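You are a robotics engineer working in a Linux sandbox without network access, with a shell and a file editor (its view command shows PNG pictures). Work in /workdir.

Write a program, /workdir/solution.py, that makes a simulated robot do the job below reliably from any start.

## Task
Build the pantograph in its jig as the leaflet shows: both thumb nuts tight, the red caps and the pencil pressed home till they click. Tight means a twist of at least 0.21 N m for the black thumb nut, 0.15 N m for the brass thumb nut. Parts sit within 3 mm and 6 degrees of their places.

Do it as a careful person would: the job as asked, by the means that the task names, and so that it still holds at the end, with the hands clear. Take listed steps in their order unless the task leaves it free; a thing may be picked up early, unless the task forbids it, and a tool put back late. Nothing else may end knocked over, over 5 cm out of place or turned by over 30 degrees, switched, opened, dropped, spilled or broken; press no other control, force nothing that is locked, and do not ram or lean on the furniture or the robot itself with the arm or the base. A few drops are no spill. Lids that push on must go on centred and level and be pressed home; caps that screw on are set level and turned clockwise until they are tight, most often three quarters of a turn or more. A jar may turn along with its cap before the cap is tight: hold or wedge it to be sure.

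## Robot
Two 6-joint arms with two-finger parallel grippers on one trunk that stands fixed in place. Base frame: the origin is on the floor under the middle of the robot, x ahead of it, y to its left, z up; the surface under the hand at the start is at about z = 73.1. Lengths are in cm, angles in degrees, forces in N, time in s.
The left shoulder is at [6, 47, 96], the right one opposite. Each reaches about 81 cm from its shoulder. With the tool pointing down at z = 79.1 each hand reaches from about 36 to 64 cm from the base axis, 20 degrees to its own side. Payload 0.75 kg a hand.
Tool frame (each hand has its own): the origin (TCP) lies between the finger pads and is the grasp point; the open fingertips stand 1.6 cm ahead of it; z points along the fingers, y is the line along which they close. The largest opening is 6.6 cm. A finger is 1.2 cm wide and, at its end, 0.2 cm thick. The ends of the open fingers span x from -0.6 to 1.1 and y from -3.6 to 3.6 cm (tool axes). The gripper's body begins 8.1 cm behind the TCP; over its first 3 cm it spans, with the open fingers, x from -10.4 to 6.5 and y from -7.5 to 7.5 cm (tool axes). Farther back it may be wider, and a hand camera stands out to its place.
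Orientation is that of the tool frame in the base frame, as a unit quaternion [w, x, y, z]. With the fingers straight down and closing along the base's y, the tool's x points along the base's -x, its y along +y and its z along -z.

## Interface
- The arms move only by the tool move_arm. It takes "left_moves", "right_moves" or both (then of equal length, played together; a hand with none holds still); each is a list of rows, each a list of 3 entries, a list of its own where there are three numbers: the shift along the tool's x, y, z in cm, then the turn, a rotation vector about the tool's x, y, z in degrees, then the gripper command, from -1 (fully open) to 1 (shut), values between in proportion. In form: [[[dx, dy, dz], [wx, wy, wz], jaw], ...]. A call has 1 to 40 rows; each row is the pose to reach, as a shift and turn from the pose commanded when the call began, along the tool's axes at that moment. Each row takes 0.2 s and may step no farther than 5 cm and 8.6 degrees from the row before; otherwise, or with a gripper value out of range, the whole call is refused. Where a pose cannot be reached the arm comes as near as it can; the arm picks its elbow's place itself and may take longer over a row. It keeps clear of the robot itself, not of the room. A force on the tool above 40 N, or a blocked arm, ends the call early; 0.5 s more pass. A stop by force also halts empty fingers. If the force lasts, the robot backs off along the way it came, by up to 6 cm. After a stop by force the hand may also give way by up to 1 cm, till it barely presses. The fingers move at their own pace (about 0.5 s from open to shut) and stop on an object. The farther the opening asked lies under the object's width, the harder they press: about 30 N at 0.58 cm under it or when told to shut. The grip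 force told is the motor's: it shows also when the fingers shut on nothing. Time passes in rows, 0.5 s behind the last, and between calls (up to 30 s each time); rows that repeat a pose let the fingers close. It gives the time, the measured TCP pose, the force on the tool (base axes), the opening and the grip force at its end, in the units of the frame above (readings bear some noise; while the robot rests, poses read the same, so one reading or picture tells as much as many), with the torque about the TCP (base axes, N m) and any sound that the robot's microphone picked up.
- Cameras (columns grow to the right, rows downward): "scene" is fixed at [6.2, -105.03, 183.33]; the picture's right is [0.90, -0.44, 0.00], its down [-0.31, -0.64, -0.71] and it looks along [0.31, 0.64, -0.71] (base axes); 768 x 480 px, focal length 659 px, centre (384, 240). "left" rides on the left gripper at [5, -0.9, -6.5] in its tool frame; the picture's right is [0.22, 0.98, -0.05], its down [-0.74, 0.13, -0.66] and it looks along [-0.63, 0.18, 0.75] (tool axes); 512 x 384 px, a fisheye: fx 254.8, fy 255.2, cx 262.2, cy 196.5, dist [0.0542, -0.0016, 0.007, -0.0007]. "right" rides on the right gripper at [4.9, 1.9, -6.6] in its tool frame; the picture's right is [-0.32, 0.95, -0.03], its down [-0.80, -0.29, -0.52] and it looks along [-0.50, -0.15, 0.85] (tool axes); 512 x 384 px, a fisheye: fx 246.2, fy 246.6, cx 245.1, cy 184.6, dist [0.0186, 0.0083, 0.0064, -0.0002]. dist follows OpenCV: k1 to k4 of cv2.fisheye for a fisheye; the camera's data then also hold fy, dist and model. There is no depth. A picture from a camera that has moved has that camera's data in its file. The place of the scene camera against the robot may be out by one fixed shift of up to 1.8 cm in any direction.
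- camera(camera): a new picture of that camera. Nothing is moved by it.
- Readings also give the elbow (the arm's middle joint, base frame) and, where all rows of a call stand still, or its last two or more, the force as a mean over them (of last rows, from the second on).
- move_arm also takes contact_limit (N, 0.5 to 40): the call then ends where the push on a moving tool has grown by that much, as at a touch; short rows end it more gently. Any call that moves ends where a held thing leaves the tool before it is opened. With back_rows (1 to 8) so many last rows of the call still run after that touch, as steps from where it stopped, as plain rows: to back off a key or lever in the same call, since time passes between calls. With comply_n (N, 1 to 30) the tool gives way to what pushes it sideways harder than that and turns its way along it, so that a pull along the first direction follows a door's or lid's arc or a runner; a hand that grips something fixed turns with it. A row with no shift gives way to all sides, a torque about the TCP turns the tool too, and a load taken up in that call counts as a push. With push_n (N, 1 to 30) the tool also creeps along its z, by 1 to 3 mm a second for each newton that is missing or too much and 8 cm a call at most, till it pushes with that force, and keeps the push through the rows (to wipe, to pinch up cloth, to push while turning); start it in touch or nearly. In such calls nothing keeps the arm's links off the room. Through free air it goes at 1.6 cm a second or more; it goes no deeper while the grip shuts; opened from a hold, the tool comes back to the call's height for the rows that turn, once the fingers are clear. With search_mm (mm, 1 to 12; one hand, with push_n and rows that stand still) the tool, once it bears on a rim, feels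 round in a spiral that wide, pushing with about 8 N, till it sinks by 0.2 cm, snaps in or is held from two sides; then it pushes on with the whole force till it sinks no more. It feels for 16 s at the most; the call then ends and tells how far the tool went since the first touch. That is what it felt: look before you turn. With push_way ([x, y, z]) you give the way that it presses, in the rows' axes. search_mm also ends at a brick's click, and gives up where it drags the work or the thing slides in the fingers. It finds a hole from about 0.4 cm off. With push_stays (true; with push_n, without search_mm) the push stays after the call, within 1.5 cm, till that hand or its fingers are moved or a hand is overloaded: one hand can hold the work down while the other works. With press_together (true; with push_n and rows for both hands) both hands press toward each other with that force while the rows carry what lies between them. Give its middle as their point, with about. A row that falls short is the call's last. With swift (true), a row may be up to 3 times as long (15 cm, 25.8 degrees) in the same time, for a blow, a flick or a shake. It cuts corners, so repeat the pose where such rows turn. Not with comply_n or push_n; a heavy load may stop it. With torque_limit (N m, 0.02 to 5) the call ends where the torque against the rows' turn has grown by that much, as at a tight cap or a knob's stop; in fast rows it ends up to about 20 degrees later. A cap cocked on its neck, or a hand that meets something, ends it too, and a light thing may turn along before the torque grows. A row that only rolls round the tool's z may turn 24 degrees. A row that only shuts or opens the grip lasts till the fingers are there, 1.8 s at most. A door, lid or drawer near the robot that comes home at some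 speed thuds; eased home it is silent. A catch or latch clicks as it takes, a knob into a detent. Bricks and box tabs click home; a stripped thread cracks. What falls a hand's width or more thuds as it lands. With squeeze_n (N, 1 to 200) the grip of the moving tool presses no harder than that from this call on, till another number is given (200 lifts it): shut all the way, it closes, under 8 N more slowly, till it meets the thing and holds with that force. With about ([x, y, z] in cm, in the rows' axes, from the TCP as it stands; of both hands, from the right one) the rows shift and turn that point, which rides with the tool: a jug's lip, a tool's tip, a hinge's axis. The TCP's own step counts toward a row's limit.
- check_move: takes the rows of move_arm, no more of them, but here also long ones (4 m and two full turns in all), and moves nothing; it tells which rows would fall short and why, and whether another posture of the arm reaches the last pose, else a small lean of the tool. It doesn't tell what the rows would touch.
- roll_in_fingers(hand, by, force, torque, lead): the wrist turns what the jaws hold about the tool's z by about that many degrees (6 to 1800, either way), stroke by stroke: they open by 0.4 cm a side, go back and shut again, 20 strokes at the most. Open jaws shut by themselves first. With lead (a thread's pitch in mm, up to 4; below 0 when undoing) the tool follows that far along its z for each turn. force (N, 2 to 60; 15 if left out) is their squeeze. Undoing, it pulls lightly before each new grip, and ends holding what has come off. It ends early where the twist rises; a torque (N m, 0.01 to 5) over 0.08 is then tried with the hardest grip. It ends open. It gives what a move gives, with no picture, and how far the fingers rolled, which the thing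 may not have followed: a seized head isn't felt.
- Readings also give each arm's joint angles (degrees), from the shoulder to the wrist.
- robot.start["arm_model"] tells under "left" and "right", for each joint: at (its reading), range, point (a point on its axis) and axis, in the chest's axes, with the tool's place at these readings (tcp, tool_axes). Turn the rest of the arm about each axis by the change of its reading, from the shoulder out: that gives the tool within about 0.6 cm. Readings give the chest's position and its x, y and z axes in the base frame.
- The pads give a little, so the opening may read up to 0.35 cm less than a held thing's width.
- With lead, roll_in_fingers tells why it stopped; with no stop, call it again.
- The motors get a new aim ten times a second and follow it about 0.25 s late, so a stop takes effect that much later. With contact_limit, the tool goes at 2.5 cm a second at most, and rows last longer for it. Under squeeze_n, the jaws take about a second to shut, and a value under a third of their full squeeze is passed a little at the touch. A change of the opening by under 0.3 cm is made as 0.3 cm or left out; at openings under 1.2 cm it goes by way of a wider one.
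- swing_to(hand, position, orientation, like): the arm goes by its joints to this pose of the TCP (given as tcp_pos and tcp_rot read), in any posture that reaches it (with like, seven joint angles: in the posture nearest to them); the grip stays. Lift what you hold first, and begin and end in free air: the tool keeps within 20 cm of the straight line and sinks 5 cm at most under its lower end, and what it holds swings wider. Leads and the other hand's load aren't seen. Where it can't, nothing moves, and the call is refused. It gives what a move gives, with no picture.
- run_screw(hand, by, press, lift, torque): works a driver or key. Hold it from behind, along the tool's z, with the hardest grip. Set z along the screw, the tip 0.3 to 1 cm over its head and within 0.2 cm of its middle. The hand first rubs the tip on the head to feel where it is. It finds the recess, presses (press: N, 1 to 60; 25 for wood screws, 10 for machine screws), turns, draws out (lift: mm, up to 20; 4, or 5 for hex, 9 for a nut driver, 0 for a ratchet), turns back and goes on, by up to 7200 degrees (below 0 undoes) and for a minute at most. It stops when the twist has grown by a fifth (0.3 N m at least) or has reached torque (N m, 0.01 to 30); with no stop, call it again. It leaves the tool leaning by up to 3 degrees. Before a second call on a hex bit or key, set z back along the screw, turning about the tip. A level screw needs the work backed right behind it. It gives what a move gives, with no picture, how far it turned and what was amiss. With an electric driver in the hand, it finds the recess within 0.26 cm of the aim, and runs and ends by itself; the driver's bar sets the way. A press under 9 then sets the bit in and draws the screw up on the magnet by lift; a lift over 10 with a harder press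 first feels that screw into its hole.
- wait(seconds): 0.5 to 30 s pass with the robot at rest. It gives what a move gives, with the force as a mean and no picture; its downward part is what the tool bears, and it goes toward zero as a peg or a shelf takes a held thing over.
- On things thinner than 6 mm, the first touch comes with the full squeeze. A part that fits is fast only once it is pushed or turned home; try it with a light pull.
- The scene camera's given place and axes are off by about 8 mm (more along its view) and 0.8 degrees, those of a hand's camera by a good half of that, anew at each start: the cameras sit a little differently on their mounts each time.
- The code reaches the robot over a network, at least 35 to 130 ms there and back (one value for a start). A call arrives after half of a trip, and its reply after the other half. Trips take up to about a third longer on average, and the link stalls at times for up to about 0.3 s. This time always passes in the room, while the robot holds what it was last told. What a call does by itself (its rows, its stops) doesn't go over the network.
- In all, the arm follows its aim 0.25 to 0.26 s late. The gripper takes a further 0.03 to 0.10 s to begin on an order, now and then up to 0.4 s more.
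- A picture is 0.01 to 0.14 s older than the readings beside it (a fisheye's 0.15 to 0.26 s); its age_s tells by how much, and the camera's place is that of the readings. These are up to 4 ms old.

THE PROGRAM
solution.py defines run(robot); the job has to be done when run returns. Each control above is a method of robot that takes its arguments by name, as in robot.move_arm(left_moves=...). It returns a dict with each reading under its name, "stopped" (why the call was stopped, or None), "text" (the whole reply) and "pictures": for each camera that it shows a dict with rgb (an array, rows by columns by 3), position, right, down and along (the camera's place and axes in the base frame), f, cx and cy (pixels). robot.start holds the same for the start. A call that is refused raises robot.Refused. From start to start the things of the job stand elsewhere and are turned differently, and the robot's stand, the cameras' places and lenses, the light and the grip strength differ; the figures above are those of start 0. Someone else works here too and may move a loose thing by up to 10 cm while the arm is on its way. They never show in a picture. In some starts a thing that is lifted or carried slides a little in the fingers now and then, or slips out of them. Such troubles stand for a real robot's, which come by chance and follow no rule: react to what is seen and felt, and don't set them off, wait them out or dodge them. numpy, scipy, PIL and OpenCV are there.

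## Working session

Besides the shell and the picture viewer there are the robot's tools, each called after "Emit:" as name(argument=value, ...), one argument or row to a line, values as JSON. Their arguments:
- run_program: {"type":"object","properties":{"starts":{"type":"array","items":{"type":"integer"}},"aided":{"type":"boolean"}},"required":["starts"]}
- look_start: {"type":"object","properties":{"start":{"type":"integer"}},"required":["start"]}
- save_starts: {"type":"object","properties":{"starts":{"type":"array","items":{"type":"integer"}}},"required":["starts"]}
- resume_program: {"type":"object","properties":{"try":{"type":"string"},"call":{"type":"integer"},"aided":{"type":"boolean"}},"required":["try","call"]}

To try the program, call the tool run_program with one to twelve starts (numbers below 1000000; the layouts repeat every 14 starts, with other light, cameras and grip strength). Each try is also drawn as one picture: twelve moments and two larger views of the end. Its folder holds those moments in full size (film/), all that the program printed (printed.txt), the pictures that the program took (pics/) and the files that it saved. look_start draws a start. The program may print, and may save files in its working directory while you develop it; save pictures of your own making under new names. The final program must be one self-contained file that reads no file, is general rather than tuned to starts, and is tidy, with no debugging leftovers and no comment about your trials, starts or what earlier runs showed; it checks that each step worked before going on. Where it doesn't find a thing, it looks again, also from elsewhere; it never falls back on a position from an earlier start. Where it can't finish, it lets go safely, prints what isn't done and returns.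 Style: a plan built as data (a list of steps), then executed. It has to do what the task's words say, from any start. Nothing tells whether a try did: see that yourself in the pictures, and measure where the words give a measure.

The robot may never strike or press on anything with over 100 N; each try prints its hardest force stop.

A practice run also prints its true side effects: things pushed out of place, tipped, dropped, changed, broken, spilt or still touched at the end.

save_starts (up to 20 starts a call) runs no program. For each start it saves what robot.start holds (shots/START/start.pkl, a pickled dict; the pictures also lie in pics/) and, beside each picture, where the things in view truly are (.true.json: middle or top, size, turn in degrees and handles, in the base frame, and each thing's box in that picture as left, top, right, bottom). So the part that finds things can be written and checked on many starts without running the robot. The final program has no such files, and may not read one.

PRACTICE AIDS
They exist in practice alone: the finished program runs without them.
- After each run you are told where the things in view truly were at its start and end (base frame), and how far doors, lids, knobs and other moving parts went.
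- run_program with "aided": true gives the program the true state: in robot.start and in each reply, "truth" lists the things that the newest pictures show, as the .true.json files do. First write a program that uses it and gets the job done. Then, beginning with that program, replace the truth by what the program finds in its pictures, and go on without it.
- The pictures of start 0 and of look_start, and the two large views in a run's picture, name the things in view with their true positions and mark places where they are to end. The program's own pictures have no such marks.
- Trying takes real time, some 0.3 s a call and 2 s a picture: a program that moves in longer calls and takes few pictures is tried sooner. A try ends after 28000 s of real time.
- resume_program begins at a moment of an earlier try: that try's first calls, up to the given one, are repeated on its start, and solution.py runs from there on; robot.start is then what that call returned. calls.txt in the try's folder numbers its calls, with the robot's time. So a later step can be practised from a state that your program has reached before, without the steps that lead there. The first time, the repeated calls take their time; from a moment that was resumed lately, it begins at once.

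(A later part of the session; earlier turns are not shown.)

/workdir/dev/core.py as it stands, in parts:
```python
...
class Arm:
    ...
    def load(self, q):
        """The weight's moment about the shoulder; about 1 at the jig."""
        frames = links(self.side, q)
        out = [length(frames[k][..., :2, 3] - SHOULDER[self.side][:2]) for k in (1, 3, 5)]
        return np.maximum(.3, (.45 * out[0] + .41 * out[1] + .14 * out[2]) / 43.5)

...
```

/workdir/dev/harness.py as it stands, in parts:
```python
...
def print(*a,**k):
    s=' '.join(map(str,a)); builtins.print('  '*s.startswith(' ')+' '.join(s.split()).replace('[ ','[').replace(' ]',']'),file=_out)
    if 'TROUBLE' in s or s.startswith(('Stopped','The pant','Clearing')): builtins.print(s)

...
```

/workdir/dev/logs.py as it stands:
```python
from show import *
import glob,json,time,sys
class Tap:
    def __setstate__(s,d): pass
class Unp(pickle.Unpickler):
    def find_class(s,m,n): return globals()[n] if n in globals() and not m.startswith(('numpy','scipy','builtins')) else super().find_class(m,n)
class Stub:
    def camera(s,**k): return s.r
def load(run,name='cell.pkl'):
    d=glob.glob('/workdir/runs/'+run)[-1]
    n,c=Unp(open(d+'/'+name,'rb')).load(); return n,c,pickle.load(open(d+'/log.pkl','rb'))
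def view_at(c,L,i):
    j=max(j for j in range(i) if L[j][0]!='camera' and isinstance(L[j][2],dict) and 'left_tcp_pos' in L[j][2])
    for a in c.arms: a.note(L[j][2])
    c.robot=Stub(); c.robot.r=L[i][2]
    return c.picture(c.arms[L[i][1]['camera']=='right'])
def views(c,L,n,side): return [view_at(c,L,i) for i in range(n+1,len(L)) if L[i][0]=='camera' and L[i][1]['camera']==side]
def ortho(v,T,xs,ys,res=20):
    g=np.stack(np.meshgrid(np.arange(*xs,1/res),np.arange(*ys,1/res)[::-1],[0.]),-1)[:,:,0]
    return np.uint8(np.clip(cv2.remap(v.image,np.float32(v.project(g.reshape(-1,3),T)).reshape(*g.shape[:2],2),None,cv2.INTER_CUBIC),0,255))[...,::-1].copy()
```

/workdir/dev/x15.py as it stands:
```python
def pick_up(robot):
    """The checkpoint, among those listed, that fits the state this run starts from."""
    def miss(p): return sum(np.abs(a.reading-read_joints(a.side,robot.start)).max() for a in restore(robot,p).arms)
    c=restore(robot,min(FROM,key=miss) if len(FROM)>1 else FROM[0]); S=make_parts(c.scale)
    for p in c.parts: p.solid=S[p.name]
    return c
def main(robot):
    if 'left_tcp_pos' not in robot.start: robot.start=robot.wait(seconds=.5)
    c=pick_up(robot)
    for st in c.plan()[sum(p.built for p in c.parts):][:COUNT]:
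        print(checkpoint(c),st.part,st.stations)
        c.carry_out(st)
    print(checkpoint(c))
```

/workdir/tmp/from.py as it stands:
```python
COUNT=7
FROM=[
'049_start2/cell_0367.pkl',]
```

```bash
cd /workdir && cat src/80_handling.py src/82_fitting.py
```

```text
# ---------------------------------------------------------------- handling


class Handler(Planner):
    """Takes parts up, carries them and lets them go."""

    def hover(self, arm, T, grip, height):
        """Brings `grip` that high over T, with the shoulder already as it should be at T."""
        tool = T @ inv(grip)
        inward = unit(SHOULDER[arm.side] - tool[:3, 3])
        starts = arm.joints_for(pose(np.outer([0, .5, 1, 2, 4], inward)) @ tool)
        starts = starts[np.isfinite(starts).all(1)]
        if not len(starts):
            raise Failed(f"the {arm.side} arm is too short")
        q = starts[0]
        if abs(q[4]) < 10:
            q = q + q[3] * np.array([0, 0, 0, -1, 0, 1])
        q[1] = min(q[1], HIGHEST[1] + arm.offsets[1])
        q = arm.near(q, raised(T, height), grip=grip, give=nodding(q))
        self.travel(arm, q, rest=2, first=True)

    def land(self, arm, T):
        arm.settle(raised(T, .3), arm.grip, .1, .2, tries=4)
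        arm.creep(raised(T, -.1), arm.grip, pace=.1)

    def touch(self, point, arms, *touched):
        """Brings the shut fingertips of one of the arms down on a point, as its `grip`; returns arm and pose.

        A hand that leans far is rolled as well, lest the sharp inner corners of its fingers dig in.
        """
        top, choices = pose(point), []
        leans, rolls = np.array([(lean, roll) for lean in np.arange(0, 68, 1.5)
                                 for roll in ((-35, 35) if lean > 48 else (0,))]).T
        tips = FINGERTIP + np.outer(leans > 0, .6 * X) - np.outer(np.sign(rolls), .1 * Y)
        for arm, short in itertools.product(arms, (0, .15, .3)):
            spot = pose(-short * arm.outward(top)[:, 0]) @ top
            tools = spot @ leaning(bearing(point - SHOULDER[arm.side]), leans, rolls) @ pose(-tips)
            q = arm.joints_for(tools)
            costs = self.hindrance(arm, q, tools, np.array(0.), self.things(*touched)) + 100 * short**2
            costs += np.fmax(q[:, 1] - arm.offsets[1] - 63, 0)**2 / 5
            choices.append((costs.min(), arm, tools[costs.argmin()], spot))
        cost, arm, tool, spot = min(choices, key=lambda choice: choice[0])
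        if not np.isfinite(cost):
            raise Failed("no fingertip gets at the part")
        arm.opening, arm.grip = 0, inv(tool) @ spot
        self.hover(arm, spot, arm.grip, 1.5)
        self.land(arm, spot)
        print("   touch", arm.side, arm.q.round(1), (arm.tool @ arm.grip - top)[:3, 3] @ arm.outward(top))  #D
        return arm, spot

    def refind(self, part):
        """Looks for a part that is not where it was thought to be, ever more widely."""
        last = part.middle
        for misses, (reach, distance) in enumerate(((12, 22), (20, 28), (32, 34))):
            arm = min(self.arms, key=lambda arm: length(last - SHOULDER[arm.side]))
            self.park(arm.other)
            views = self.look(arm, self.ground(last[None]), distance, 4, floor=12, skip=[part])
            if self.search(views, part, last, reach, misses):
                return
        raise Failed(f"the {part.name} is nowhere to be seen")

    def grasp(self, part, hop):
        arm = hop.arm
        arm.opening = min(hop.width + SLOT, OPEN)
        self.hover(arm, part.T @ hop.grasp, np.eye(4), 2.5)
        part.slack = resting(.1, .12 / part.solid.radius, .03, .004)
        if not self.confirm([self.picture(arm)], part, .45):
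            part.astray = True
            raise Failed(f"the {part.name} is not where it was")
        tip = pose(FINGERTIP)
        target = part.T @ hop.grasp @ tip
        arm.creep(raised(target, .4), tip, pace=.6)
        arm.settle(target, tip, .09, .1, tries=4)
        arm.fingers(0)
        if not hop.width - .7 < arm.width < hop.width + .25 or arm.width < .1:
            arm.fingers(hop.width + SLOT)
            part.astray = True
            raise Failed(f"the fingers missed the {part.name}")
        arm.held, arm.grip = part, inv(arm.tool) @ part.T
        arm.grip[1, 3] = 0
        part.T = arm.tool @ arm.grip
        print("   picked", arm.side, "w %.2f/%.2f" % (arm.width, hop.width), "m %.2f" % part.match, "lean %d" % (180 - tilt(hop.grasp)), apply(inv(arm.grip), FINGERTIP), apply(hop.grasp, FINGERTIP))  #D

    def take_hold(self, part, arms, later=()):
        """Grasps the part with whichever of the arms does that best, minding the poses it is to have later."""
        things = self.things(part)
        costs, tools = map(np.array, zip(*(self.grasp_costs(arm, part, part.T, things) for arm in arms)))
        for T in later:
            costs += [self.grasp_costs(arm, part, T, things)[0] for arm in arms]
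        if not np.isfinite(costs.min()):
            raise Failed(f"no hand gets at the {part.name}")
        side, k = np.unravel_index(costs.argmin(), costs.shape)
        self.grasp(part, Hop(arms[side], inv(part.T) @ tools[side, k], part.solid.widths[k], None))
        return arms[side]

    def in_hand(self, arm, views):
        """Finds how the held part sits in the fingers: about as it did, or else slid a good way."""
        part, tool, fits = arm.held, arm.tool, []
        lever = part.T[:3, 3] - apply(tool, FINGERTIP - .4 * Z)
        swing = min(1, 4 / part.solid.radius)
        for loose in (1, 4):
            shifts = [np.r_[shift, 0, 0, 0] for shift in (tool[:3, :3] * (.1 * loose, .05, .1 * loose)).T]
            spins = (tool[:3, :3] * (.03, .05 * loose, .03) * swing).T
            part.slack = np.array(shifts + [np.r_[np.cross(spin, lever), spin] for spin in spins]).T
            part.T = tool @ arm.grip
            if self.confirm(views, part, .5):
                fits.append((part.match - .015 * loose, part.T))
        if fits:
            part.match, part.T = max(fits, key=lambda found: found[0])
            arm.grip = inv(tool) @ part.T
        return bool(fits)

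    def let_go(self, arm):
        arm.held = None
        arm.fingers(arm.width + SLOT)

    def set_down(self, arm, goals):
        part, (T, _, loosely) = arm.held, self.placing(arm, goals)
        self.hover(arm, T, arm.grip, 1.2)
        self.in_hand(arm, [self.picture(arm)])
        arm.settle(raised(T, .1), arm.grip, .3, .1, tries=3)
        self.let_go(arm)
        part.T, part.astray = pose(np.append(part.T[:2, 3], T[2, 3]), T[:3, :3]), bool(loosely)
        arm.withdraw()
        self.park(arm)

    def fetch(self, part, goals):
        """Returns the arm that holds the part in a grasp with which it reaches a goal."""
        for _ in range(6):
            if part.astray:
                self.refind(part)
            if part.name.endswith("bar") and abs(tilt(part.T) - 90) < 30:
                self.topple(part)
            elif part.name == "pencil bar" and tilt(part.T) > 90:
                self.turn_over(part)
            else:
                hop = self.next_hop(part, goals)
                self.grasp(part, hop)
                hop.arm.creep(raised(part.T, 4.6 if part.name == "pencil" else 1.5), hop.arm.grip)
                if hop.to is None:
                    return hop.arm
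                self.set_down(hop.arm, [hop.to])
        raise Failed(f"the {part.name} does not come to lie as it should")

    def topple(self, bar):
        """Tips a bar that stands on its edge over onto its underside."""
        face = unit(bar.T[:3, 2] * (1, 1, 0))
        arm, spot = self.touch(bar.T[:3, 3] + 2 * face + .6 * Z, self.arms)
        bar.astray = True
        arm.creep(pose(-2.5 * face) @ spot, arm.grip, pace=.15)
        arm.withdraw()

    def turn_over(self, bar):
        """Holds an overturned bar out to the other hand, which takes it from the far side and lays it down."""
        giver = self.take_hold(bar, self.arms)
        taker = giver.other
        self.park(taker)
        meeting = pose((36, 0, 100)) @ leaning(bearing(SHOULDER[taker.side] * Y), 90, 180)
        self.travel(giver, rolled_over(giver.joints_for(meeting)), rest=2)
        held_at = apply(inv(giver.grip), FINGERTIP)[0]
        spot = apply(bar.T, (held_at - np.copysign(3.5, held_at), 0, BAR * self.scale / 2))
        grasp = inv(bar.T) @ pose(spot, meeting[:3, :3]) @ turn(0, 180) @ pose(.7 * Z - FINGERTIP)
        taker.opening = OPEN
        self.travel(taker, rolled_over(taker.joints_for(bar.T @ grasp @ pose(-5 * Z))), rest=2)
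        bar.slack = resting(.3, .02, .3, .02)
        before = bar.T  #D
        self.confirm([self.picture(taker)], bar, .4)
        print("   handed", bar.match, difference(bar.T, before), giver.q, taker.q)  #D
        taker.settle(bar.T @ grasp, np.eye(4), .15, .5)
        grip = inv(taker.tool) @ bar.T
        taker.fingers(0)
        if abs(taker.width - giver.width) > .3:
            taker.fingers(OPEN)
            giver, taker = taker, giver
        else:
            self.let_go(giver)
            taker.held, taker.grip = bar, grip
        giver.follow(giver.shift(giver.q, -6 * giver.tool[:3, 2]))
        self.park(giver)
        self.set_down(taker, self.halts(bar, [pose(.8 * Z), pose(2.1 * Z) @ turn(0, 180)]))
        bar.astray = True

    def recover(self):
        """Puts down what the hands still hold; as it hangs in the fingers, if it can't be set down firmly."""
        for arm in self.arms:
            if arm.held:
                hung = turn(1, 180) @ arm.grip
                hung = raised(hung, max(1.9, -apply(hung, arm.held.solid.corners)[:, 2].min()))
                loosely = [goal._replace(cost=20) for goal in self.halts(arm.held, [hung])]
                self.set_down(arm, self.halts(arm.held) + loosely)

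    def spare(self, name, T):
        """The part of that name, not yet built in, that is handiest for the place T."""
        return min((part for part in self.parts if part.name == name and not part.built),
                   key=lambda part: length(part.middle - T[:3, 3]) + 20 * part.astray)




# ----------------------------------------------------------- putting in place

TIGHT = {"brass thumb nut": .15, "black thumb nut": .21}     # N m


class Fitter(Handler):
    """Puts parts into their sockets and onto their pins, and sees whether they sit."""

    def witness(self, arm, part, anew=True):
        """A view of the part from the hand that works on it, and if possible one from the other hand."""
        if anew:
            try:
                q = self.viewpoint(arm.other, apply(part.T, part.solid.inner), 11 + part.solid.radius,
                                   [arm.tool @ arm.mount], skip=[part])
                self.travel(arm.other, q, rest=2)
            except Failed:
                return [self.picture(arm)]
        return [self.picture(arm), self.picture(arm.other)]

    def st(self, arm, mouth, word):  #D
        d, axes = difference(arm.held.T, mouth), arm.outward(mouth)  #D
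        print("   " + word, d[:3] @ axes, np.degrees(d[3:] @ axes).round(1), (arm.force @ axes).round())  #D
  #D
    def goals(self, step, place):
        """The ways to bring a part to its place.  Leaning towards the arm, it reaches a far place best."""
        ways = {"anchor block": [(.3, 4.5, 0)], "tracer pin": [(0, 5, 0)], "pencil": [(2.1, 0, 0)],
                "pivot pin": [(0, 9, 0), (.1, -10, 1), (.4, -12.5, 3)],
                "red cap": [(.3, 0, 0)] + [(.55, -cant, 2 + cant / 3) for cant in (2.5, 5, 7.5, 10, 12.5, 15)]}
        return [Goal(raised(place, high * self.scale), cant, cost)
                for high, cant, cost in ways.get(step.part, [(step.proud + .15, 0, 0)])]

    def sweep(self, arm, mouth, cant):
        """Dips the held part's low edge into its socket and slides it to the wall; returns whether it sank."""
        axes, block = arm.outward(mouth), arm.held.name == "anchor block"
        aside = self.random.normal(0, .03)
        outs = (-.45, -.7, -.05) if block else (-.1, -.4, 0) if cant > 0 else (.15, .15, -.35)
        ups = (1. if arm.held.name in POINTED else .5, -.3, -.6)
        above, landed, swept = (pose(axes @ (out, aside, up)) @ mouth for out, up in zip(outs, ups))
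        arm.settle(above, arm.grip, .1, .2)
        self.st(arm, mouth, "settled")  #D
        arm.creep(landed, arm.grip, pace=.2)
        self.st(arm, mouth, "landed")  #D
        arm.creep(swept, arm.grip, pace=.04)
        self.st(arm, mouth, "swept")  #D
        arm.creep(raised(mouth, -.7), arm.grip, pace=.1)
        self.st(arm, mouth, "sunk")  #D
        return (arm.held.T - mouth)[2, 3] < (-.35 if block else -.2)

    def tug(self, arm):
        """Whether the held part resists a light pull to the side."""
        start = arm.held.T
        axes = arm.outward(start)
        arm.creep(pose(axes @ (0, 1, -.03)) @ start, arm.grip)
        moved = (arm.held.T - start)[:3, 3] @ axes[:, 1]
        print("   tug", (arm.held.T - start)[:3, 3] @ axes)  #D
        if moved < .22:
            arm.creep(start, arm.grip)
        return moved < .22

    def lower(self, arm, T):
        """Takes the held part down to T bit by bit, so as not to force it; returns whether to let it go.

        The pencil's point finds the sleeve by itself, and drawn out again it would lift the linkage.
        """
        stalls, pointed = 0, arm.held.name in POINTED
        while stalls < 3:
            gap = (arm.held.T - T)[:3, 3]
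            if length(gap[:2]) > .45 + pointed or gap[2] < .22:
                return length(gap[:2]) < .45 + pointed
            T = pose(.5 * pointed * gap * (1, 1, 0)) @ T
            arm.creep(raised(T, max(gap[2] - .7, -.1)), arm.grip, pace=.15)
            self.st(arm, T, "lower")  #D
            stalls += (arm.held.T - T)[2, 3] > gap[2] - .15
        return pointed

    def peck(self, arm, mouth):
        """Sets the held part on what it goes onto, a few times if need be; returns whether it went on.

        Pressed down, a part slides away from the arm, so it is landed short.  A nut that has caught
        its thread has hardly sunk, but would take the linkage along if it were lifted again.
        """
        part = arm.held
        ends = np.outer([-1, 1], X) * max(0, part.solid.high[0] - 1.7)
        for spread in (0, .03, .05, .07):
            spot = pose(arm.outward(mouth) @ self.random.normal((-.1, 0, 0), (spread, spread, 0))) @ mouth
            arm.settle(raised(spot, .7 if part.name in TIGHT else .3), arm.grip, .08, .2, points=ends)
            self.st(arm, mouth, "settled")  #D
            for depth in (.15, .55):
                arm.creep(raised(spot, -depth), arm.grip, pace=.1)
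                self.st(arm, mouth, "pecked")  #D
            sunk = (mouth - part.T)[2, 3]
            if (sunk > .04 or self.tug(arm)) if part.name in TIGHT else sunk > .23:
                return True
        return False

    def put(self, step, part, place):
        self.insert(self.fetch(part, self.goals(step, place)), step, place)

    def insert(self, arm, step, place):
        """Lowers the held part till it goes in, lets it go and looks at it."""
        part, seat = arm.held, place[2, 3]
        clear = 1.7 if part.name in POINTED or part.solid.radius > 10 else 1.1
        for look in range(6):
            goal = self.placing(arm, self.goals(step, place))
            mouth = raised(canted(arm, goal), seat + step.entry * self.scale - goal.T[2, 3])
            self.hover(arm, canted(arm, goal), arm.grip, (mouth - goal.T)[2, 3] + clear)
            before = arm.grip
            seen = self.in_hand(arm, self.witness(arm, part, anew=look % 2 == 0))
            print("   grip", difference(arm.grip, before) * [1, 1, 1, 57, 57, 57], "m %.2f" % part.match, arm.q.round(1), goal.cant, "" if seen else "in_hand failed")  #D
            if not seen and look < 2 or length(difference(arm.grip, before)[3:]) > .07:
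                continue
            if step.height == 0:
                done = self.sweep(arm, mouth, goal.cant)
            else:
                done = self.peck(arm, mouth) and (part.name in TIGHT or self.lower(arm, canted(arm, goal)))
            if done:
                self.let_go(arm)
                arm.withdraw()
                return self.inspect(part, raised(goal.T, seat + step.proud * self.scale - goal.T[2, 3]))
        raise Failed(f"the {part.name} does not go in")

    def inspect(self, part, T, anew=False):
        """Looks for the part at about T: with the hands that are near, or else from new places."""
        part.T = raised(T, .1)
        part.slack = resting(.08, .1 / part.solid.radius, .3, .1 / max(part.solid.radius, 2))
        views = [self.picture(arm) for arm in self.arms if not anew and not self.parked(arm)]
        part.astray = len(views) < 2 or not self.confirm(views, part, .45)
        if part.astray:
            arm = min(self.arms, key=lambda arm: length(part.middle - SHOULDER[arm.side]))
            views = self.look(arm, apply(part.T, part.solid.inner), 11 + part.solid.radius,
                              1 if views else 3, views, skip=[part])
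            part.astray = not self.confirm(views, part, .45)
        part.astray |= (T - part.T)[2, 3] > 1.05
        print("   seated", not part.astray, "%.2f" % part.match, part.seen, difference(part.T, T) * [1, 1, 1, 57, 57, 57])  #D

    def sits(self, part, T):
        """Whether the part was last seen at T, or lower."""
        if part.astray:
            return False
        marks = np.array([-X, X, Z]) * (part.solid.high if part.solid.symmetry < ROUND else 2 * Z)
        gaps = apply(part.T, marks) - apply(T @ part.solid.spins, marks)
        return bool(((length(gaps[..., :2]) < .4) & (gaps[..., 2] < .2)).all(1).any())


# A step of the work: the part, the stations under its ends, and its height over the plate; how much
# higher it first meets what it goes into or onto; how much higher it rests till it is made fast; what
# makes it fast, and what puts it in place.
Step = namedtuple("Step", "part stations height entry proud fasten put", defaults=(0, None, Fitter.put))
```

```bash
cd /workdir && cat src/85_fasten.py src/87_reach.py src/90_plan.py
```

```text
# --------------------------------------------------------------- making fast

THREAD = .1                              # how far a nut sinks in a turn
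DRAG = .06                               # the torque that it takes to turn a loose one


class Fastener(Fitter):
    """Presses parts home and tightens nuts."""

    def push(self, arm, T):
        """Bears down along T's axis ever harder, rocking a little so that nothing binds, till it clicks or slides."""
        q, out, aside, slant = arm.q, 0, 0, -T[:3, 2] @ arm.outward(T)[:, 0]
        leeway = np.array([.9, .9 if arm.held else .42, .9])
        utmost = 4.1 * (HIGHEST[1] + 3.9 - arm.reading[1])       # the shoulder cannot aim beyond its range
        for force in np.minimum((5, 10, 14, 18, 22, 26, 29, 32, 35), utmost):
            rocking = min(force / 4, 5) * np.array([0, -1, -1, 1, 1, 0])
            going = arm.bear([q] * 6, force, slant * force + out + rocking, aside)
            drift = (arm.tool @ arm.grip - T)[:3, 3] @ arm.outward(T)
            print("   F%d" % force, "%.1f %.1f" % (out, aside), drift, (arm.force @ arm.outward(T)).round())  #D
            if not going or self.clicked() or arm.force[2] > 33 or length(drift / leeway) > 1:
                break
            out, aside = np.clip(out - 15 * drift[0], -8, 8), aside - .6 * drift[1]
        arm.ease()

    def clicked(self):
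        return "snap" in self.arms[0].heard

    def press_cap(self, cap, T):
        arm, top = self.touch(cap.top, self.arms, cap)
        self.push(arm, top)
        arm.withdraw()
        return self.clicked()

    def press_pencil(self, pencil, T):
        """The pencil's bar would tip over its rest, so the left hand holds the linkage down meanwhile."""
        left, right = self.arms
        cap = max((part for part in self.parts if part.name == "red cap"), key=lambda part: part.T[1, 3])
        self.take_hold(pencil, [right])
        q = self.touch(cap.top, [left], cap)[0].q
        for force in (5, 10, 14):
            left.bear([q] * 2, force)
        self.push(right, pencil.T)
        left.ease()
        left.withdraw()
        right.settle(pose((T - pencil.T)[:3, 3] * (1, 1, 0)) @ pencil.T, right.grip, .08, .3, tries=3)
        self.let_go(right)
        right.withdraw()
        return self.clicked()

    def wrench(self, T):
        """The arm, and the nut's frame on its tool, that best suit turning a nut at T."""
        choices = []
        for arm, lean in itertools.product(self.arms, np.r_[0, 7.5:40:2.5]):
            axes = leaning(bearing(T[:3, 3] - SHOULDER[arm.side]), lean, 0)
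            tool = pose(T[:3, 3] + Z) @ axes @ pose((-lean / 200, 0, .35 + lean / 150) - FINGERTIP)
            cost = strain(arm, arm.joints_for(tool), tool) + lean / 8 + 1.2 * (lean > 0)
            choices.append((cost, arm, inv(tool) @ T))
        return min(choices, key=lambda choice: choice[0])[1:]

    def tighten(self, arm, T, width):
        """Turns on by little steps while the fingers hold the nut well; yields the torques that it bears."""
        last = 0
        for q in arm.arc(arm.tool @ arm.grip, arm.grip, -3)[:25]:
            if not arm.bear([q] * 2, 9, 2) or arm.width < width - .35 or (T - arm.tool @ arm.grip)[2, 3] > .5:
                return
            print("   twist %.2f w %.2f" % (arm.twist, arm.width))  #D
            yield (last + arm.twist) / 2
            last = arm.twist

    def screw(self, nut, T):
        """Runs a nut that sits on its stud down, stroke by stroke; returns whether it is tight with a margin."""
        arm, grip = self.wrench(T)
        width, height, margin, snug, tight = nut.solid.widths[0], nut.T[2, 3] - T[2, 3], 1.4, False, False
        self.park(arm.other)
        arm.opening, arm.grip = width + SLOT, grip
        while height > -.4 and not tight:
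            place = raised(T, max(height, 0))
            if (arm.adrift or length((arm.tool @ grip - place)[:3, 3]) > 1
                    or abs(arm.q[1] - arm.joints_for(place @ inv(grip))[1]) > 2):
                self.hover(arm, place, grip, 2)
                arm.creep(raised(place, .5), grip)
            arm.follow(arm.arc(raised(place, .5), grip, 7.5))
            place = pose(place[:3, 3]) @ turn(2, bearing((arm.tool @ grip)[:3, 0]))
            arm.settle(place, grip, .12, .15, give=arm.hinge(arm.q, grip))
            arm.fingers(0)
            if abs(arm.width - width) > .4:
                nut.astray = True
                arm.fingers(width + SLOT)
                raise Failed(f"the fingers missed the {nut.name}")
            stroke = arm.arc(raised(place, (arm.tool @ grip - place)[2, 3]), grip, -6)
            height -= THREAD * max(len(stroke), 8) / 60
            arm.trim[:] = 0
            snug = snug or not arm.bear(stroke, 12, 2, torque_limit=.1)
            if snug:
                twists = [0]
                for twist in self.tighten(arm, T, width):
                    twists.append(twist - DRAG)
                    tight = twists[-1] > margin * TIGHT[nut.name]
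                    snug = len(twists) < 8 or max(twists) > .09
                    if tight or not snug:
                        break
                if max(twists) > TIGHT[nut.name]:
                    margin = max(margin - .15, 1)
            print("   stroke", len(stroke), difference(arm.tool @ grip, T)[:3], arm.q[[1, 2, 5]].round(1), "%.1f" % tilt(arm.tool @ grip), arm.force.round(), "%.2f" % arm.twist)  #D
            arm.opening = width + SLOT
            arm.bear([arm.q] * 3, 3)
        arm.withdraw()
        return tight




# ------------------------------------------------- beyond the fingers' reach

# A pin slides freely in a bar's hole, so it has to rest on something all the way.  Tipped, it rides up
# the socket's rim on its foot.  Each stage: the bar's lean, how much less the pin leans, and how far
# its foot is short of the place and above the plate.
TIP_OVER = [(15, 14, 0, 0), (40, 15, 0, .3), (65, 15, 0, .55)]
CLIMB_IN = [(65, 15, 3, .55), (65, 15, 1.65, .55), (65, 15, .9, 1.4), (65, 15, .25, 1.45),
            (50, 0, -.15, .95), (35, 0, -.15, .8), (20, 0, -.1, .6), (0, 0, 0, .45),
            (0, 0, -.7, .45), (0, 0, .6, .45), (0, 0, 0, .45)]


class Reacher(Fastener):
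    """Works at an apex that the fingers do not reach, with other parts of the kit as tools."""

    def sight_pair(self, arm, thing, across, anew=True):
        """Fits both the held part and a thing next to it to the same views; returns whether both show."""
        views = self.witness(arm, min(thing, arm.held, key=lambda part: part.solid.radius), anew)
        thing.slack = resting(across, .003)
        return self.in_hand(arm, views) and self.confirm(views, thing, .45)

    def wield(self, arm, eye, T, stages):
        """Leads a pin, whose stem is in the hole at `eye` of the held bar, through the stages."""
        for lean, play, short, high in stages:
            foot = arm.grip @ eye @ turn(2, 30) @ pose(-2.3 * self.scale * turn(0, -play)[:3, 2])
            spot = pose(T[:3, 3]) @ turn(2, bearing((arm.tool @ foot)[:3, 0]))
            arm.creep(spot @ pose(np.array([0, -short, high]) * self.scale) @ turn(0, lean), foot, .15, about(Z))
            print("   wield", lean, (arm.tool @ foot - T)[:3, 3] @ spot[:3, :3], arm.q[1:].round(), tell(self, "pivot pin", T))  #D

    def thread(self, arm, eye, pin, heading):
        """Lowers the hole at `eye` of the held bar over a standing pin."""
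        def over(high):
            return pose(pin.T[:3, 3] + high * self.scale * Z, arm.outward(pin.T)) @ turn(2, heading)

        for look in range(4):
            self.hover(arm, over(3.7), arm.grip @ eye, 1.7)
            if self.sight_pair(arm, pin, .15):
                arm.settle(over(4.4), arm.grip @ eye, .06, .2)
                for high in 3.5, 2.6:
                    arm.creep(over(high), arm.grip @ eye, pace=.1)
                seen = self.sight_pair(arm, pin, .15, anew=False)
                print("   threaded", seen, (arm.held.T @ eye - pin.T)[:3, 3], tell(self, "pivot pin", pin.T))  #D
                if seen and length((arm.held.T @ eye - over(2.6))[:3, 3] / (.3, .3, .7)) < 1:
                    return
        pin.astray = True
        raise Failed(f"the {arm.held.name} does not go over the {pin.name}")

    def lead_in(self, step, pin, place):
        """Stands the pin on the plate, and leads it from there into its socket with a short bar."""
        left, right = self.arms
        bar, eye = self.spare("short bar", place), pose(np.array([PITCH / 2, 0, BAR / 2]) * self.scale)
        stand = Goal(pose(-7 * right.outward(place)[:, 0]) @ place)
        if pin.astray or tilt(pin.T) > 10 or length((pin.T - stand.T)[:3, 3]) > 1.5:
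            self.set_down(self.fetch(pin, [stand]), [stand])
        if bar.astray:
            self.refind(bar)
        over = pose(place[:3, 3] + 3 * Z, left.outward(place))
        self.take_hold(bar, [left], over @ np.array([turn(2, 30), turn(0, 30) @ turn(2, -30)]) @ inv(eye))
        home = Goal(bar.T)
        if left.grip[2, 0] < 0:
            left.grip = left.grip @ turn(2, 180)
        left.withdraw()
        self.thread(left, eye, pin, 26)
        self.park(right)
        self.wield(left, eye, pin.T, TIP_OVER)
        pin.T, pin.astray = place, True
        self.wield(left, eye, place, CLIMB_IN)
        left.creep(raised(bar.T @ eye, 3), left.grip @ eye, pace=.2)
        self.set_down(left, [home])
        self.inspect(pin, place, anew=True)

    def slip_on(self, step, cap, place):
        """Holds the cap exactly over its pin, as low as the fingertips reach there, and lets it slide on."""
        pin = min((part for part in self.parts if part.name == "pivot pin"),
                  key=lambda part: length(part.middle - place[:3, 3]))
        goals = [Goal(raised(place, step.entry * self.scale + high), 0, 2.5 * high**2)
                 for high in np.arange(.2, 3.5, .2)]
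        arm = self.fetch(cap, goals)
        for look in range(12):
            if look % 4 == 0:
                over = self.placing(arm, goals).T
                self.hover(arm, raised(over, -.6), arm.grip, .6)
            if self.sight_pair(arm, pin, .08, anew=look % 4 == 0):
                over = pose((pin.top - over[:3, 3]) * (1, 1, 0)) @ over
                self.st(arm, raised(over, (place - over)[2, 3] + step.entry * self.scale), "over %.2f %.2f %s %s" % (cap.match, pin.match, pin.top - place[:3, 3], arm.q.round()))  #D
                if look % 4 and length((cap.T - over)[:2, 3]) < .05 and tilt(cap.T) < 2.5:
                    self.let_go(arm)
                    arm.withdraw()
                    return self.inspect(cap, raised(place, step.proud * self.scale))
                arm.settle(over, arm.grip, .035, 2, tries=10, give=np.r_[Z, 0, 0, 0])
        raise Failed(f"the {cap.name} does not come to hang over its pin")

    def press_apex_cap(self, cap, T):
        """An outstretched arm is weak, so the pencil is tried where the fingertips have failed."""
        return (self.prod_cap if cap.setbacks > 3 else self.press_cap)(cap, T)

    def prod_cap(self, cap, T):
        """Presses the cap with the pencil for a rod.  The more reach the grasp leaves, the harder the arm can press."""
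        pencil, goal = self.spare("pencil", T), Goal(raised(T, cap.solid.high[2] + .15), -3)
        arm = self.fetch(pencil, [Goal(pose(spare * X) @ goal.T, -3, 24 - 12 * spare) for spare in np.arange(0, 2.1, .4)])
        for _ in range(4):
            before, top = arm.grip, canted(arm, self.placing(arm, [goal]))
            self.hover(arm, top, arm.grip, 1.5)
            cap.T = raised(T, .15)
            seen = self.sight_pair(arm, cap, .05)
            print("   prod", arm.q.round(1), difference(arm.grip, before) * [1, 1, 1, 57, 57, 57], "%.2f %.2f" % (pencil.match, cap.match))  #D
            if seen and length(difference(arm.grip, before)[3:]) < .07:
                top = pose(cap.top, top[:3, :3])
                self.land(arm, top)
                self.st(arm, pose(top[:3, 3], (turn(2, bearing(top[:3, 0])))[:3, :3]), "landed")  #D
                self.push(arm, top)
                arm.withdraw()
                break
        self.recover()
        return self.clicked()


# -------------------------------------------------------------------- the job

# The leaflet's steps.
PLAN = [
    Step("anchor block", ["anchor"], 0, .62),
    Step("tracer pin", ["tracer"], 0, .6),
    Step("pivot pin", ["apex"], 0, .845),
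    Step("pivot pin", ["left"], 0, .845),
    Step("pivot pin", ["right"], 0, .845),
    Step("anchor bar", ["anchor", "apex"], DECK, 2.26),
    Step("short bar", ["tracer", "right"], DECK, 2.26),
    Step("short bar", ["tracer", "left"], DECK + BAR, 1.64),
    Step("pencil bar", ["apex", "pencil"], DECK + BAR, 1.64),
    Step("red cap", ["apex"], DECK + 2 * BAR, 1.03, .15, Reacher.press_apex_cap),
    Step("red cap", ["left"], DECK + 2 * BAR, 1.03, .15, Fastener.press_cap),
    Step("red cap", ["right"], DECK + 2 * BAR, 1.03, .15, Fastener.press_cap),
    Step("brass thumb nut", ["tracer"], DECK + 2 * BAR, .86, .7, Fastener.screw),
    Step("black thumb nut", ["anchor"], DECK + BAR, 1., .84, Fastener.screw),
    Step("pencil", ["pencil"], .12, 3.98, .12, Fastener.press_pencil),
]
# What is done differently where the apex lies too far off for the fingers, by the step's index.
FAR_APEX = {2: dict(put=Reacher.lead_in), 9: dict(put=Reacher.slip_on, fasten=Reacher.prod_cap)}


class Builder(Reacher):
    """Carries out the steps."""

    def plan(self):
        """The steps as they suit the place of the jig."""
        top = apply(self.jig.T, np.append(STATIONS["apex"], 3.5) * self.scale)
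        spans = []
        for arm in self.arms:
            stretched = np.r_[bearing(top - SHOULDER[arm.side]), HIGHEST[1] + arm.offsets[1], 0, 0, 0, 0]
            spans.append(length(top - links(arm.side, stretched)[1][:3, 3]))
        print("   spans", np.array(spans) - FOREARM - HAND)  #D
        changes = FAR_APEX if min(spans) > FOREARM + HAND + 1.4 else {}
        return [step._replace(**changes.get(k, {})) for k, step in enumerate(PLAN)]

    def place_of(self, step):
        ends = np.array([STATIONS[name] for name in step.stations])
        heading = bearing(ends[1] - ends[0]) if len(ends) > 1 else 90
        return self.jig.T @ pose(np.append(ends.mean(0), step.height) * self.scale) @ turn(2, heading)

    def attempt(self, step, part):
        """One go at a step, from whatever state the part is in; returns whether the step is done."""
        goal, proud = self.place_of(step), step.proud * self.scale
        begun = raised(goal, proud + .6 * (part.name in TIGHT))
        self.recover()
        part.fast |= self.clicked()
        if part.setbacks and length(part.middle - apply(goal, part.solid.middle)) < 5:
            self.inspect(part, goal if part.fast else raised(goal, proud), anew=True)
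        if not part.fast and not self.sits(part, begun):
            step.put(self, step, part, goal)
        if step.fasten and not part.fast and self.sits(part, begun):
            part.fast = self.clicked() or step.fasten(self, part, goal)
            self.inspect(part, goal)
        return self.sits(part, goal) and (part.fast or not step.fasten)

    def carry_out(self, step):
        """Tries a step till it is seen to be done."""
        part = self.spare(step.part, self.place_of(step))
        for arm in self.arms:
            arm.heard = ""
        for part.setbacks in range(8):
            try:
                part.built, trouble = self.attempt(step, part), f"the {part.name} does not sit as it should"
            except (Failed, self.robot.Refused) as failure:
                trouble = str(failure)
            if part.built:
                return
            print("   TROUBLE", step.stations, trouble)  #D
        raise Failed(trouble)

    def retire(self):
        """Empties the hands and takes them clear of the work."""
        for arm in sorted(self.arms, key=lambda arm: not arm.held) * 2:
            try:
                self.recover()
                self.park(arm)
            except (Failed, self.robot.Refused) as trouble:
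                print("Clearing the hands:", trouble)
                if arm.held:
                    self.let_go(arm)


def run(robot):
    builder, steps = Builder(robot), list(PLAN)
    try:
        builder.calibrate()
        builder.survey()
        steps = builder.plan()
        while steps:
            print(checkpoint(builder), steps[0].part, steps[0].stations)  #D
            builder.carry_out(steps[0])
            steps.pop(0)
        print(checkpoint(builder), "end")  #D
        print("The pantograph is built.")
    except (Failed, robot.Refused) as trouble:
        print("Stopped:", trouble)
        print("Not done:", ", ".join(f"{step.part} at {'-'.join(step.stations)}" for step in steps))
    builder.retire()
```

```bash
cd /workdir && cat dev/harness.py dev/x9.py dev/mk.sh dev/from.sh; sed -n 312,365p runs/071_start85/calls.txt | cut -c1-200; ls runs/071_start85 runs/071_start85/pics | head -80
```

```text
# ---- development harness (not part of the final program)
import pickle, time, sys, traceback, os
np.set_printoptions(precision=2,suppress=True,linewidth=200)
class Tap:
    """Logs every call and reply."""
    def __init__(s,robot): s._r=robot; s.Refused=robot.Refused; s.start=robot.start; s.log=[('start',{},dict(robot.start))]; s.truth={}
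    def __getstate__(s): return {}
    def __setstate__(s,d): pass
    def __getattr__(s,name):
        if name.startswith('_'): raise AttributeError(name)
        def call(**k):
            try: r=getattr(s._r,name)(**k)
            except s.Refused as e: s.log.append((name,k,str(e))); print('   REFUSED',name,e); raise
            s.log.append((name,k,dict(r)))
            if r.get('truth') is not None: s.truth=r['truth']
            if name!='camera':
                extra=[l for l in r['text'].split('\n') if not l.startswith(('left_','right_','clock','chest','stops so far','stopped in')) and 'joints allow' not in l]
                if extra or r['stopped']: print('   [%d] %s:'%(len(s.log)-1,name),r['stopped'],extra)
            return r
        return call
job=run
def run(robot):
    import types; sys.modules.setdefault(__name__,types.ModuleType(__name__)).__dict__.update(globals())
    tap=Tap(robot); t=time.process_time()
    try: main(tap)
    except Exception as e: builtins.print('CRASH',repr(e),[(f.name,f.lineno) for f in traceback.extract_tb(e.__traceback__)][2:])
    finally:
        print('cpu',round(time.process_time()-t),'calls',len(tap.log)-1)
        if getattr(robot,'replay',False) is not True: pickle.dump(tap.log,open('log.pkl','wb')); pickle.dump(SNAPS,open('snaps.pkl','wb'))
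def checkpoint(c,name=None):
    n=len(c.robot.log)-1+getattr(c,'call0',0)
    pickle.dump((n,c),open(name or 'cell_%04d.pkl'%n,'wb')); return n
class Unp(pickle.Unpickler):
    def find_class(s,m,n): return globals()[n] if n in globals() and not m.startswith(('numpy','scipy','builtins')) else super().find_class(m,n)
def restore(robot,path):
    n,c=Unp(open('/workdir/runs/'+path,'rb')).load(); c.call0=n; c.robot=robot
    c.arms[0].other,c.arms[1].other=c.arms[::-1]
    for a in c.arms: a.robot=robot; a.__dict__.setdefault('stride',4.8)
    for p in c.parts: p.__dict__.setdefault('fast',False)
    return c
SNAPS=[]
def snap(c,views,thing,tag=''):
    """Keeps small crops of the views with their camera data."""
    n=len(c.robot.log)-1+getattr(c,'call0',0)
    SNAPS.append(dict(n=n,tag=tag,name=thing.name,T=thing.T,match=thing.match,scale=c.scale,jig=c.jig.T,views=[(np.uint8(np.clip(v.image+.5,0,255)),v.free,v.T,v.focal,v.centre,v.bend,v.white) for v in views]))
_confirm=Cell.confirm
def confirm(c,views,thing,*a,**k):
    ok=_confirm(c,views,thing,*a,**k)
    if thing in c.parts: snap(c,views,thing,sys._getframe(1).f_code.co_name+('' if ok else ' NO'))
    return ok
Cell.confirm=confirm
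_balance=View.balance
def balance(v,white): v.white=white; _balance(v,white)
View.balance=balance
import builtins
_out=open('trace.txt','w',buffering=1)
def print(*a,**k):
    s=' '.join(map(str,a)); builtins.print('  '*s.startswith(' ')+' '.join(s.split()).replace('[ ','[').replace(' ]',']'),file=_out)
    if 'TROUBLE' in s or s.startswith(('Stopped','The pant','Clearing')): builtins.print(s)

def tell(c,name,G):
    """True offset and tilt of a part near G, in aided runs."""
    if not globals().get('TELL') or not c.robot.start.get('truth') and not c.robot.truth: return ''
    for cam in ('scene','left','right'):
        c.robot.camera(camera=cam)
        for t in c.robot.truth:
            if t['name']==name and length(np.array(t['centre'])-G[:3,3])<10:
                return 'TRUE %s %d'%(np.array(t['centre'])-G[:3,3],t['tilt'])
main=job
#!/bin/bash
cd /workdir; cat src/*.py > dev/core.py; cat dev/core.py dev/harness.py "$@" > solution.py; python3 -m py_compile solution.py; date
#!/bin/bash
# [X=script] from.sh COUNT 027_start13:417 ...
cd /workdir; n=$1; shift; (echo "COUNT=$n"; echo "FROM=["; for a in "$@"; do printf "'%s/cell_%04d.pkl'," ${a%:*} ${a#*:}; done; echo "]") > tmp/from.py; dev/mk.sh dev/x15.py $X tmp/from.py
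312 689.8 s camera
313 694.2 s move_arm
314 694.3 s camera
315 695.9 s move_arm
316 696.9 s move_arm
317 698.0 s move_arm
318 699.4 s move_arm
319 700.6 s move_arm
320 701.9 s move_arm
321 702.6 s swing_to
322 704.3 s move_arm
323 705.1 s swing_to
324 711.6 s move_arm
325 720.3 s move_arm
326 721.3 s move_arm
327 721.4 s camera
328 722.9 s move_arm
329 723.6 s move_arm
330 724.4 s move_arm
331 725.5 s move_arm
332 727.5 s move_arm
333 734.1 s move_arm
334 735.0 s swing_to
335 742.1 s move_arm
336 742.2 s camera
337 745.8 s move_arm
338 745.9 s camera
339 751.1 s move_arm
340 751.1 s camera
341 756.5 s move_arm
342 756.6 s camera
343 760.6 s move_arm
344 760.7 s camera
345 772.4 s move_arm
346 772.4 s camera
347 778.3 s move_arm
348 778.3 s camera
349 781.4 s move_arm
350 781.4 s camera
351 787.8 s move_arm
352 787.9 s camera
353 803.0 s move_arm
354 803.1 s camera
355 808.5 s move_arm
356 808.5 s camera
357 813.0 s move_arm
358 813.0 s camera
359 821.0 s move_arm
360 821.2 s camera
361 837.0 s move_arm
runs/071_start85:
calls.txt
cell_0079.pkl
cell_0115.pkl
cell_0138.pkl
cell_0165.pkl
cell_0191.pkl
cell_0210.pkl
cell_0251.pkl
cell_0278.pkl
cell_0312.pkl
film
film.png
log.pkl
pics
printed.txt
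snaps.pkl
solution.py
trace.txt

runs/071_start85/pics:
000_left.json
000_left.png
000_right.json
000_right.png
000_scene.json
000_scene.png
005_left.json
005_left.png
009_left.json
009_left.png
012_left.json
012_left.png
015_left.json
015_left.png
018_left.json
018_left.png
020_left.json
020_left.png
023_left.json
023_left.png
026_left.json
026_left.png
029_left.json
029_left.png
031_left.json
031_left.png
034_left.json
034_left.png
040_right.json
040_right.png
043_right.json
043_right.png
046_right.json
046_right.png
048_right.json
048_right.png
052_right.json
052_right.png
054_right.json
054_right.png
057_right.json
057_right.png
060_right.json
060_right.png
064_right.json
064_right.png
066_right.json
066_right.png
069_right.json
069_right.png
074_left.json
074_left.png
076_left.json
076_left.png
079_left.json
079_left.png
081_left.json
081_left.png
084_left.json
```

```bash
cd /workdir && cat > tmp/calls.py <<'EOF'
import pickle,sys,numpy as np
np.set_printoptions(precision=1,suppress=True,linewidth=220)
log=pickle.load(open('/workdir/runs/%s/log.pkl'%sys.argv[1],'rb'))
a,b=int(sys.argv[2]),int(sys.argv[3])
for i in range(a,min(b+1,len(log))):
    n,k,r=log[i]
    if isinstance(r,str): print(i,n,'REFUSED',r); continue
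    side='left' if 'left_moves' in k or k.get('hand')=='left' or k.get('camera')=='left' else 'right'
    rows=len(k.get(side+'_moves',[]))
    print(i,n[:5],side[0],rows,np.array(r[side+'_tcp_pos']),np.array(r[side+'_joint angles'])[[0,1,3,4,5,6]].round(),'w%.2f'%r[side+'_grip_width'],np.array(r[side+'_force']).round(),r['stopped'] or '',[l for l in r['text'].split('\n') if l.startswith('heard')] or '')
EOF
python3 tmp/calls.py 071_start85 312 361; python3 dev/moved.py 2>&1 | tail -3; cat dev/moved.py dev/sn.py dev/pics.py
```

```text
    L=pickle.load(open('/workdir/runs/'+sys.argv[1]+'/log.pkl','rb')); known=[]
                                        ~~~~~~~~^^^
IndexError: list index out of range
"""moved.py RUN a b name..: true places whenever they changed (aided runs)"""
from logs import *
L=pickle.load(open('/workdir/runs/'+sys.argv[1]+'/log.pkl','rb')); known=[]
for i in range(int(sys.argv[2]),min(len(L),int(sys.argv[3]))):
    r=L[i][2]
    for t in (r.get('truth') or []) if isinstance(r,dict) else []:
        if t['name'] in sys.argv[4:]:
            p=np.array(t['centre']); old=[k for k in known if k[0]==t['name'] and length(k[1]-p)<3.5]
            if not old or length(old[0][1]-p)>.22:
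                print(i,'(last same %s)'%(old[0][2] if old else ''),t['name'],t['centre'],t.get('tilt')); known=[k for k in known if not old or k is not old[0]]+[[t['name'],p,i]]
            else: old[0][2]=i
"""sn.py run [name] : list snaps; sn.py run i j k .. : draw them"""
from logs import *
def mkview(t):
    im,free,T,f,cn,b,w=t; v=View(dict(f=f[0],fy=f[1],cx=cn[0],cy=cn[1],dist=b[:-1][::-1],rgb=im),T); v.image=np.float32(im); v.free=free; v.balance(w); return v
def snaps(run): return pickle.load(open(glob.glob('/workdir/runs/'+run+'*')[0]+'/snaps.pkl','rb'))
if __name__=='__main__':
    S=snaps(sys.argv[1]); a=sys.argv[2:]
    if not a or not a[0].isdigit():
        print(' | '.join('%d n%d %s %s %.2f'%(i,s['n'],s['tag'],'' if a else s['name'],s['match']) for i,s in enumerate(S) if not a or a[0]==s['name']))
    else:
        import os
        k=int(os.environ.get('K',3)); W=int(os.environ.get('W',400)); ims=[]
        for i in map(int,a):
            s=S[i]; so=make_parts(s['scale'])[s['name']]
            for t in s['views'][-int(os.environ.get('N',2)):]:
                v=mkview(t); im=canvas(v,float(os.environ.get('G',.8)),k)
                if not os.environ.get('RAW'): draw(im,v,so,s['T'],k=k)
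                ims.append(crop(im,v.project(np.array(eval(os.environ['AT']),float) if 'AT' in os.environ else so.middle,s['T'])*k,W))
        montage(ims,int(os.environ.get('C',4)),'/workdir/tmp/m.png')
import pickle,numpy as np,cv2,sys,glob
L=pickle.load(open(glob.glob('/workdir/runs/'+sys.argv[1])[0]+'/log.pkl','rb')); ims=[]
for i in map(int,sys.argv[2:]):
    n,k,r=L[i]; im=np.array(r['pictures'][k['camera']]['rgb']).copy(); cv2.putText(im,'%d %s'%(i,k['camera']),(5,20),0,.6,(255,0,0),2); ims.append(im)
ims+=[ims[0]*0]*(len(ims)%2)
cv2.imwrite('/workdir/tmp/a.png',np.vstack([np.hstack(ims[i:i+2]) for i in range(0,len(ims),2)])[...,::-1])Traceback (most recent call last):
  File "/workdir/tmp/calls.py", line 10, in <module>
    print(i,n[:5],side[0],rows,np.array(r[side+'_tcp_pos']),np.array(r[side+'_joint angles'])[[0,1,3,4,5,6]].round(),'w%.2f'%r[side+'_grip_width'],np.array(r[side+'_force']).round(),r['stopped'] or '',[l for l in r['text'].split('\n') if l.startswith('heard')] or '')
                                        ~^^^^^^^^^^^^^^^^^
KeyError: 'right_tcp_pos'
```

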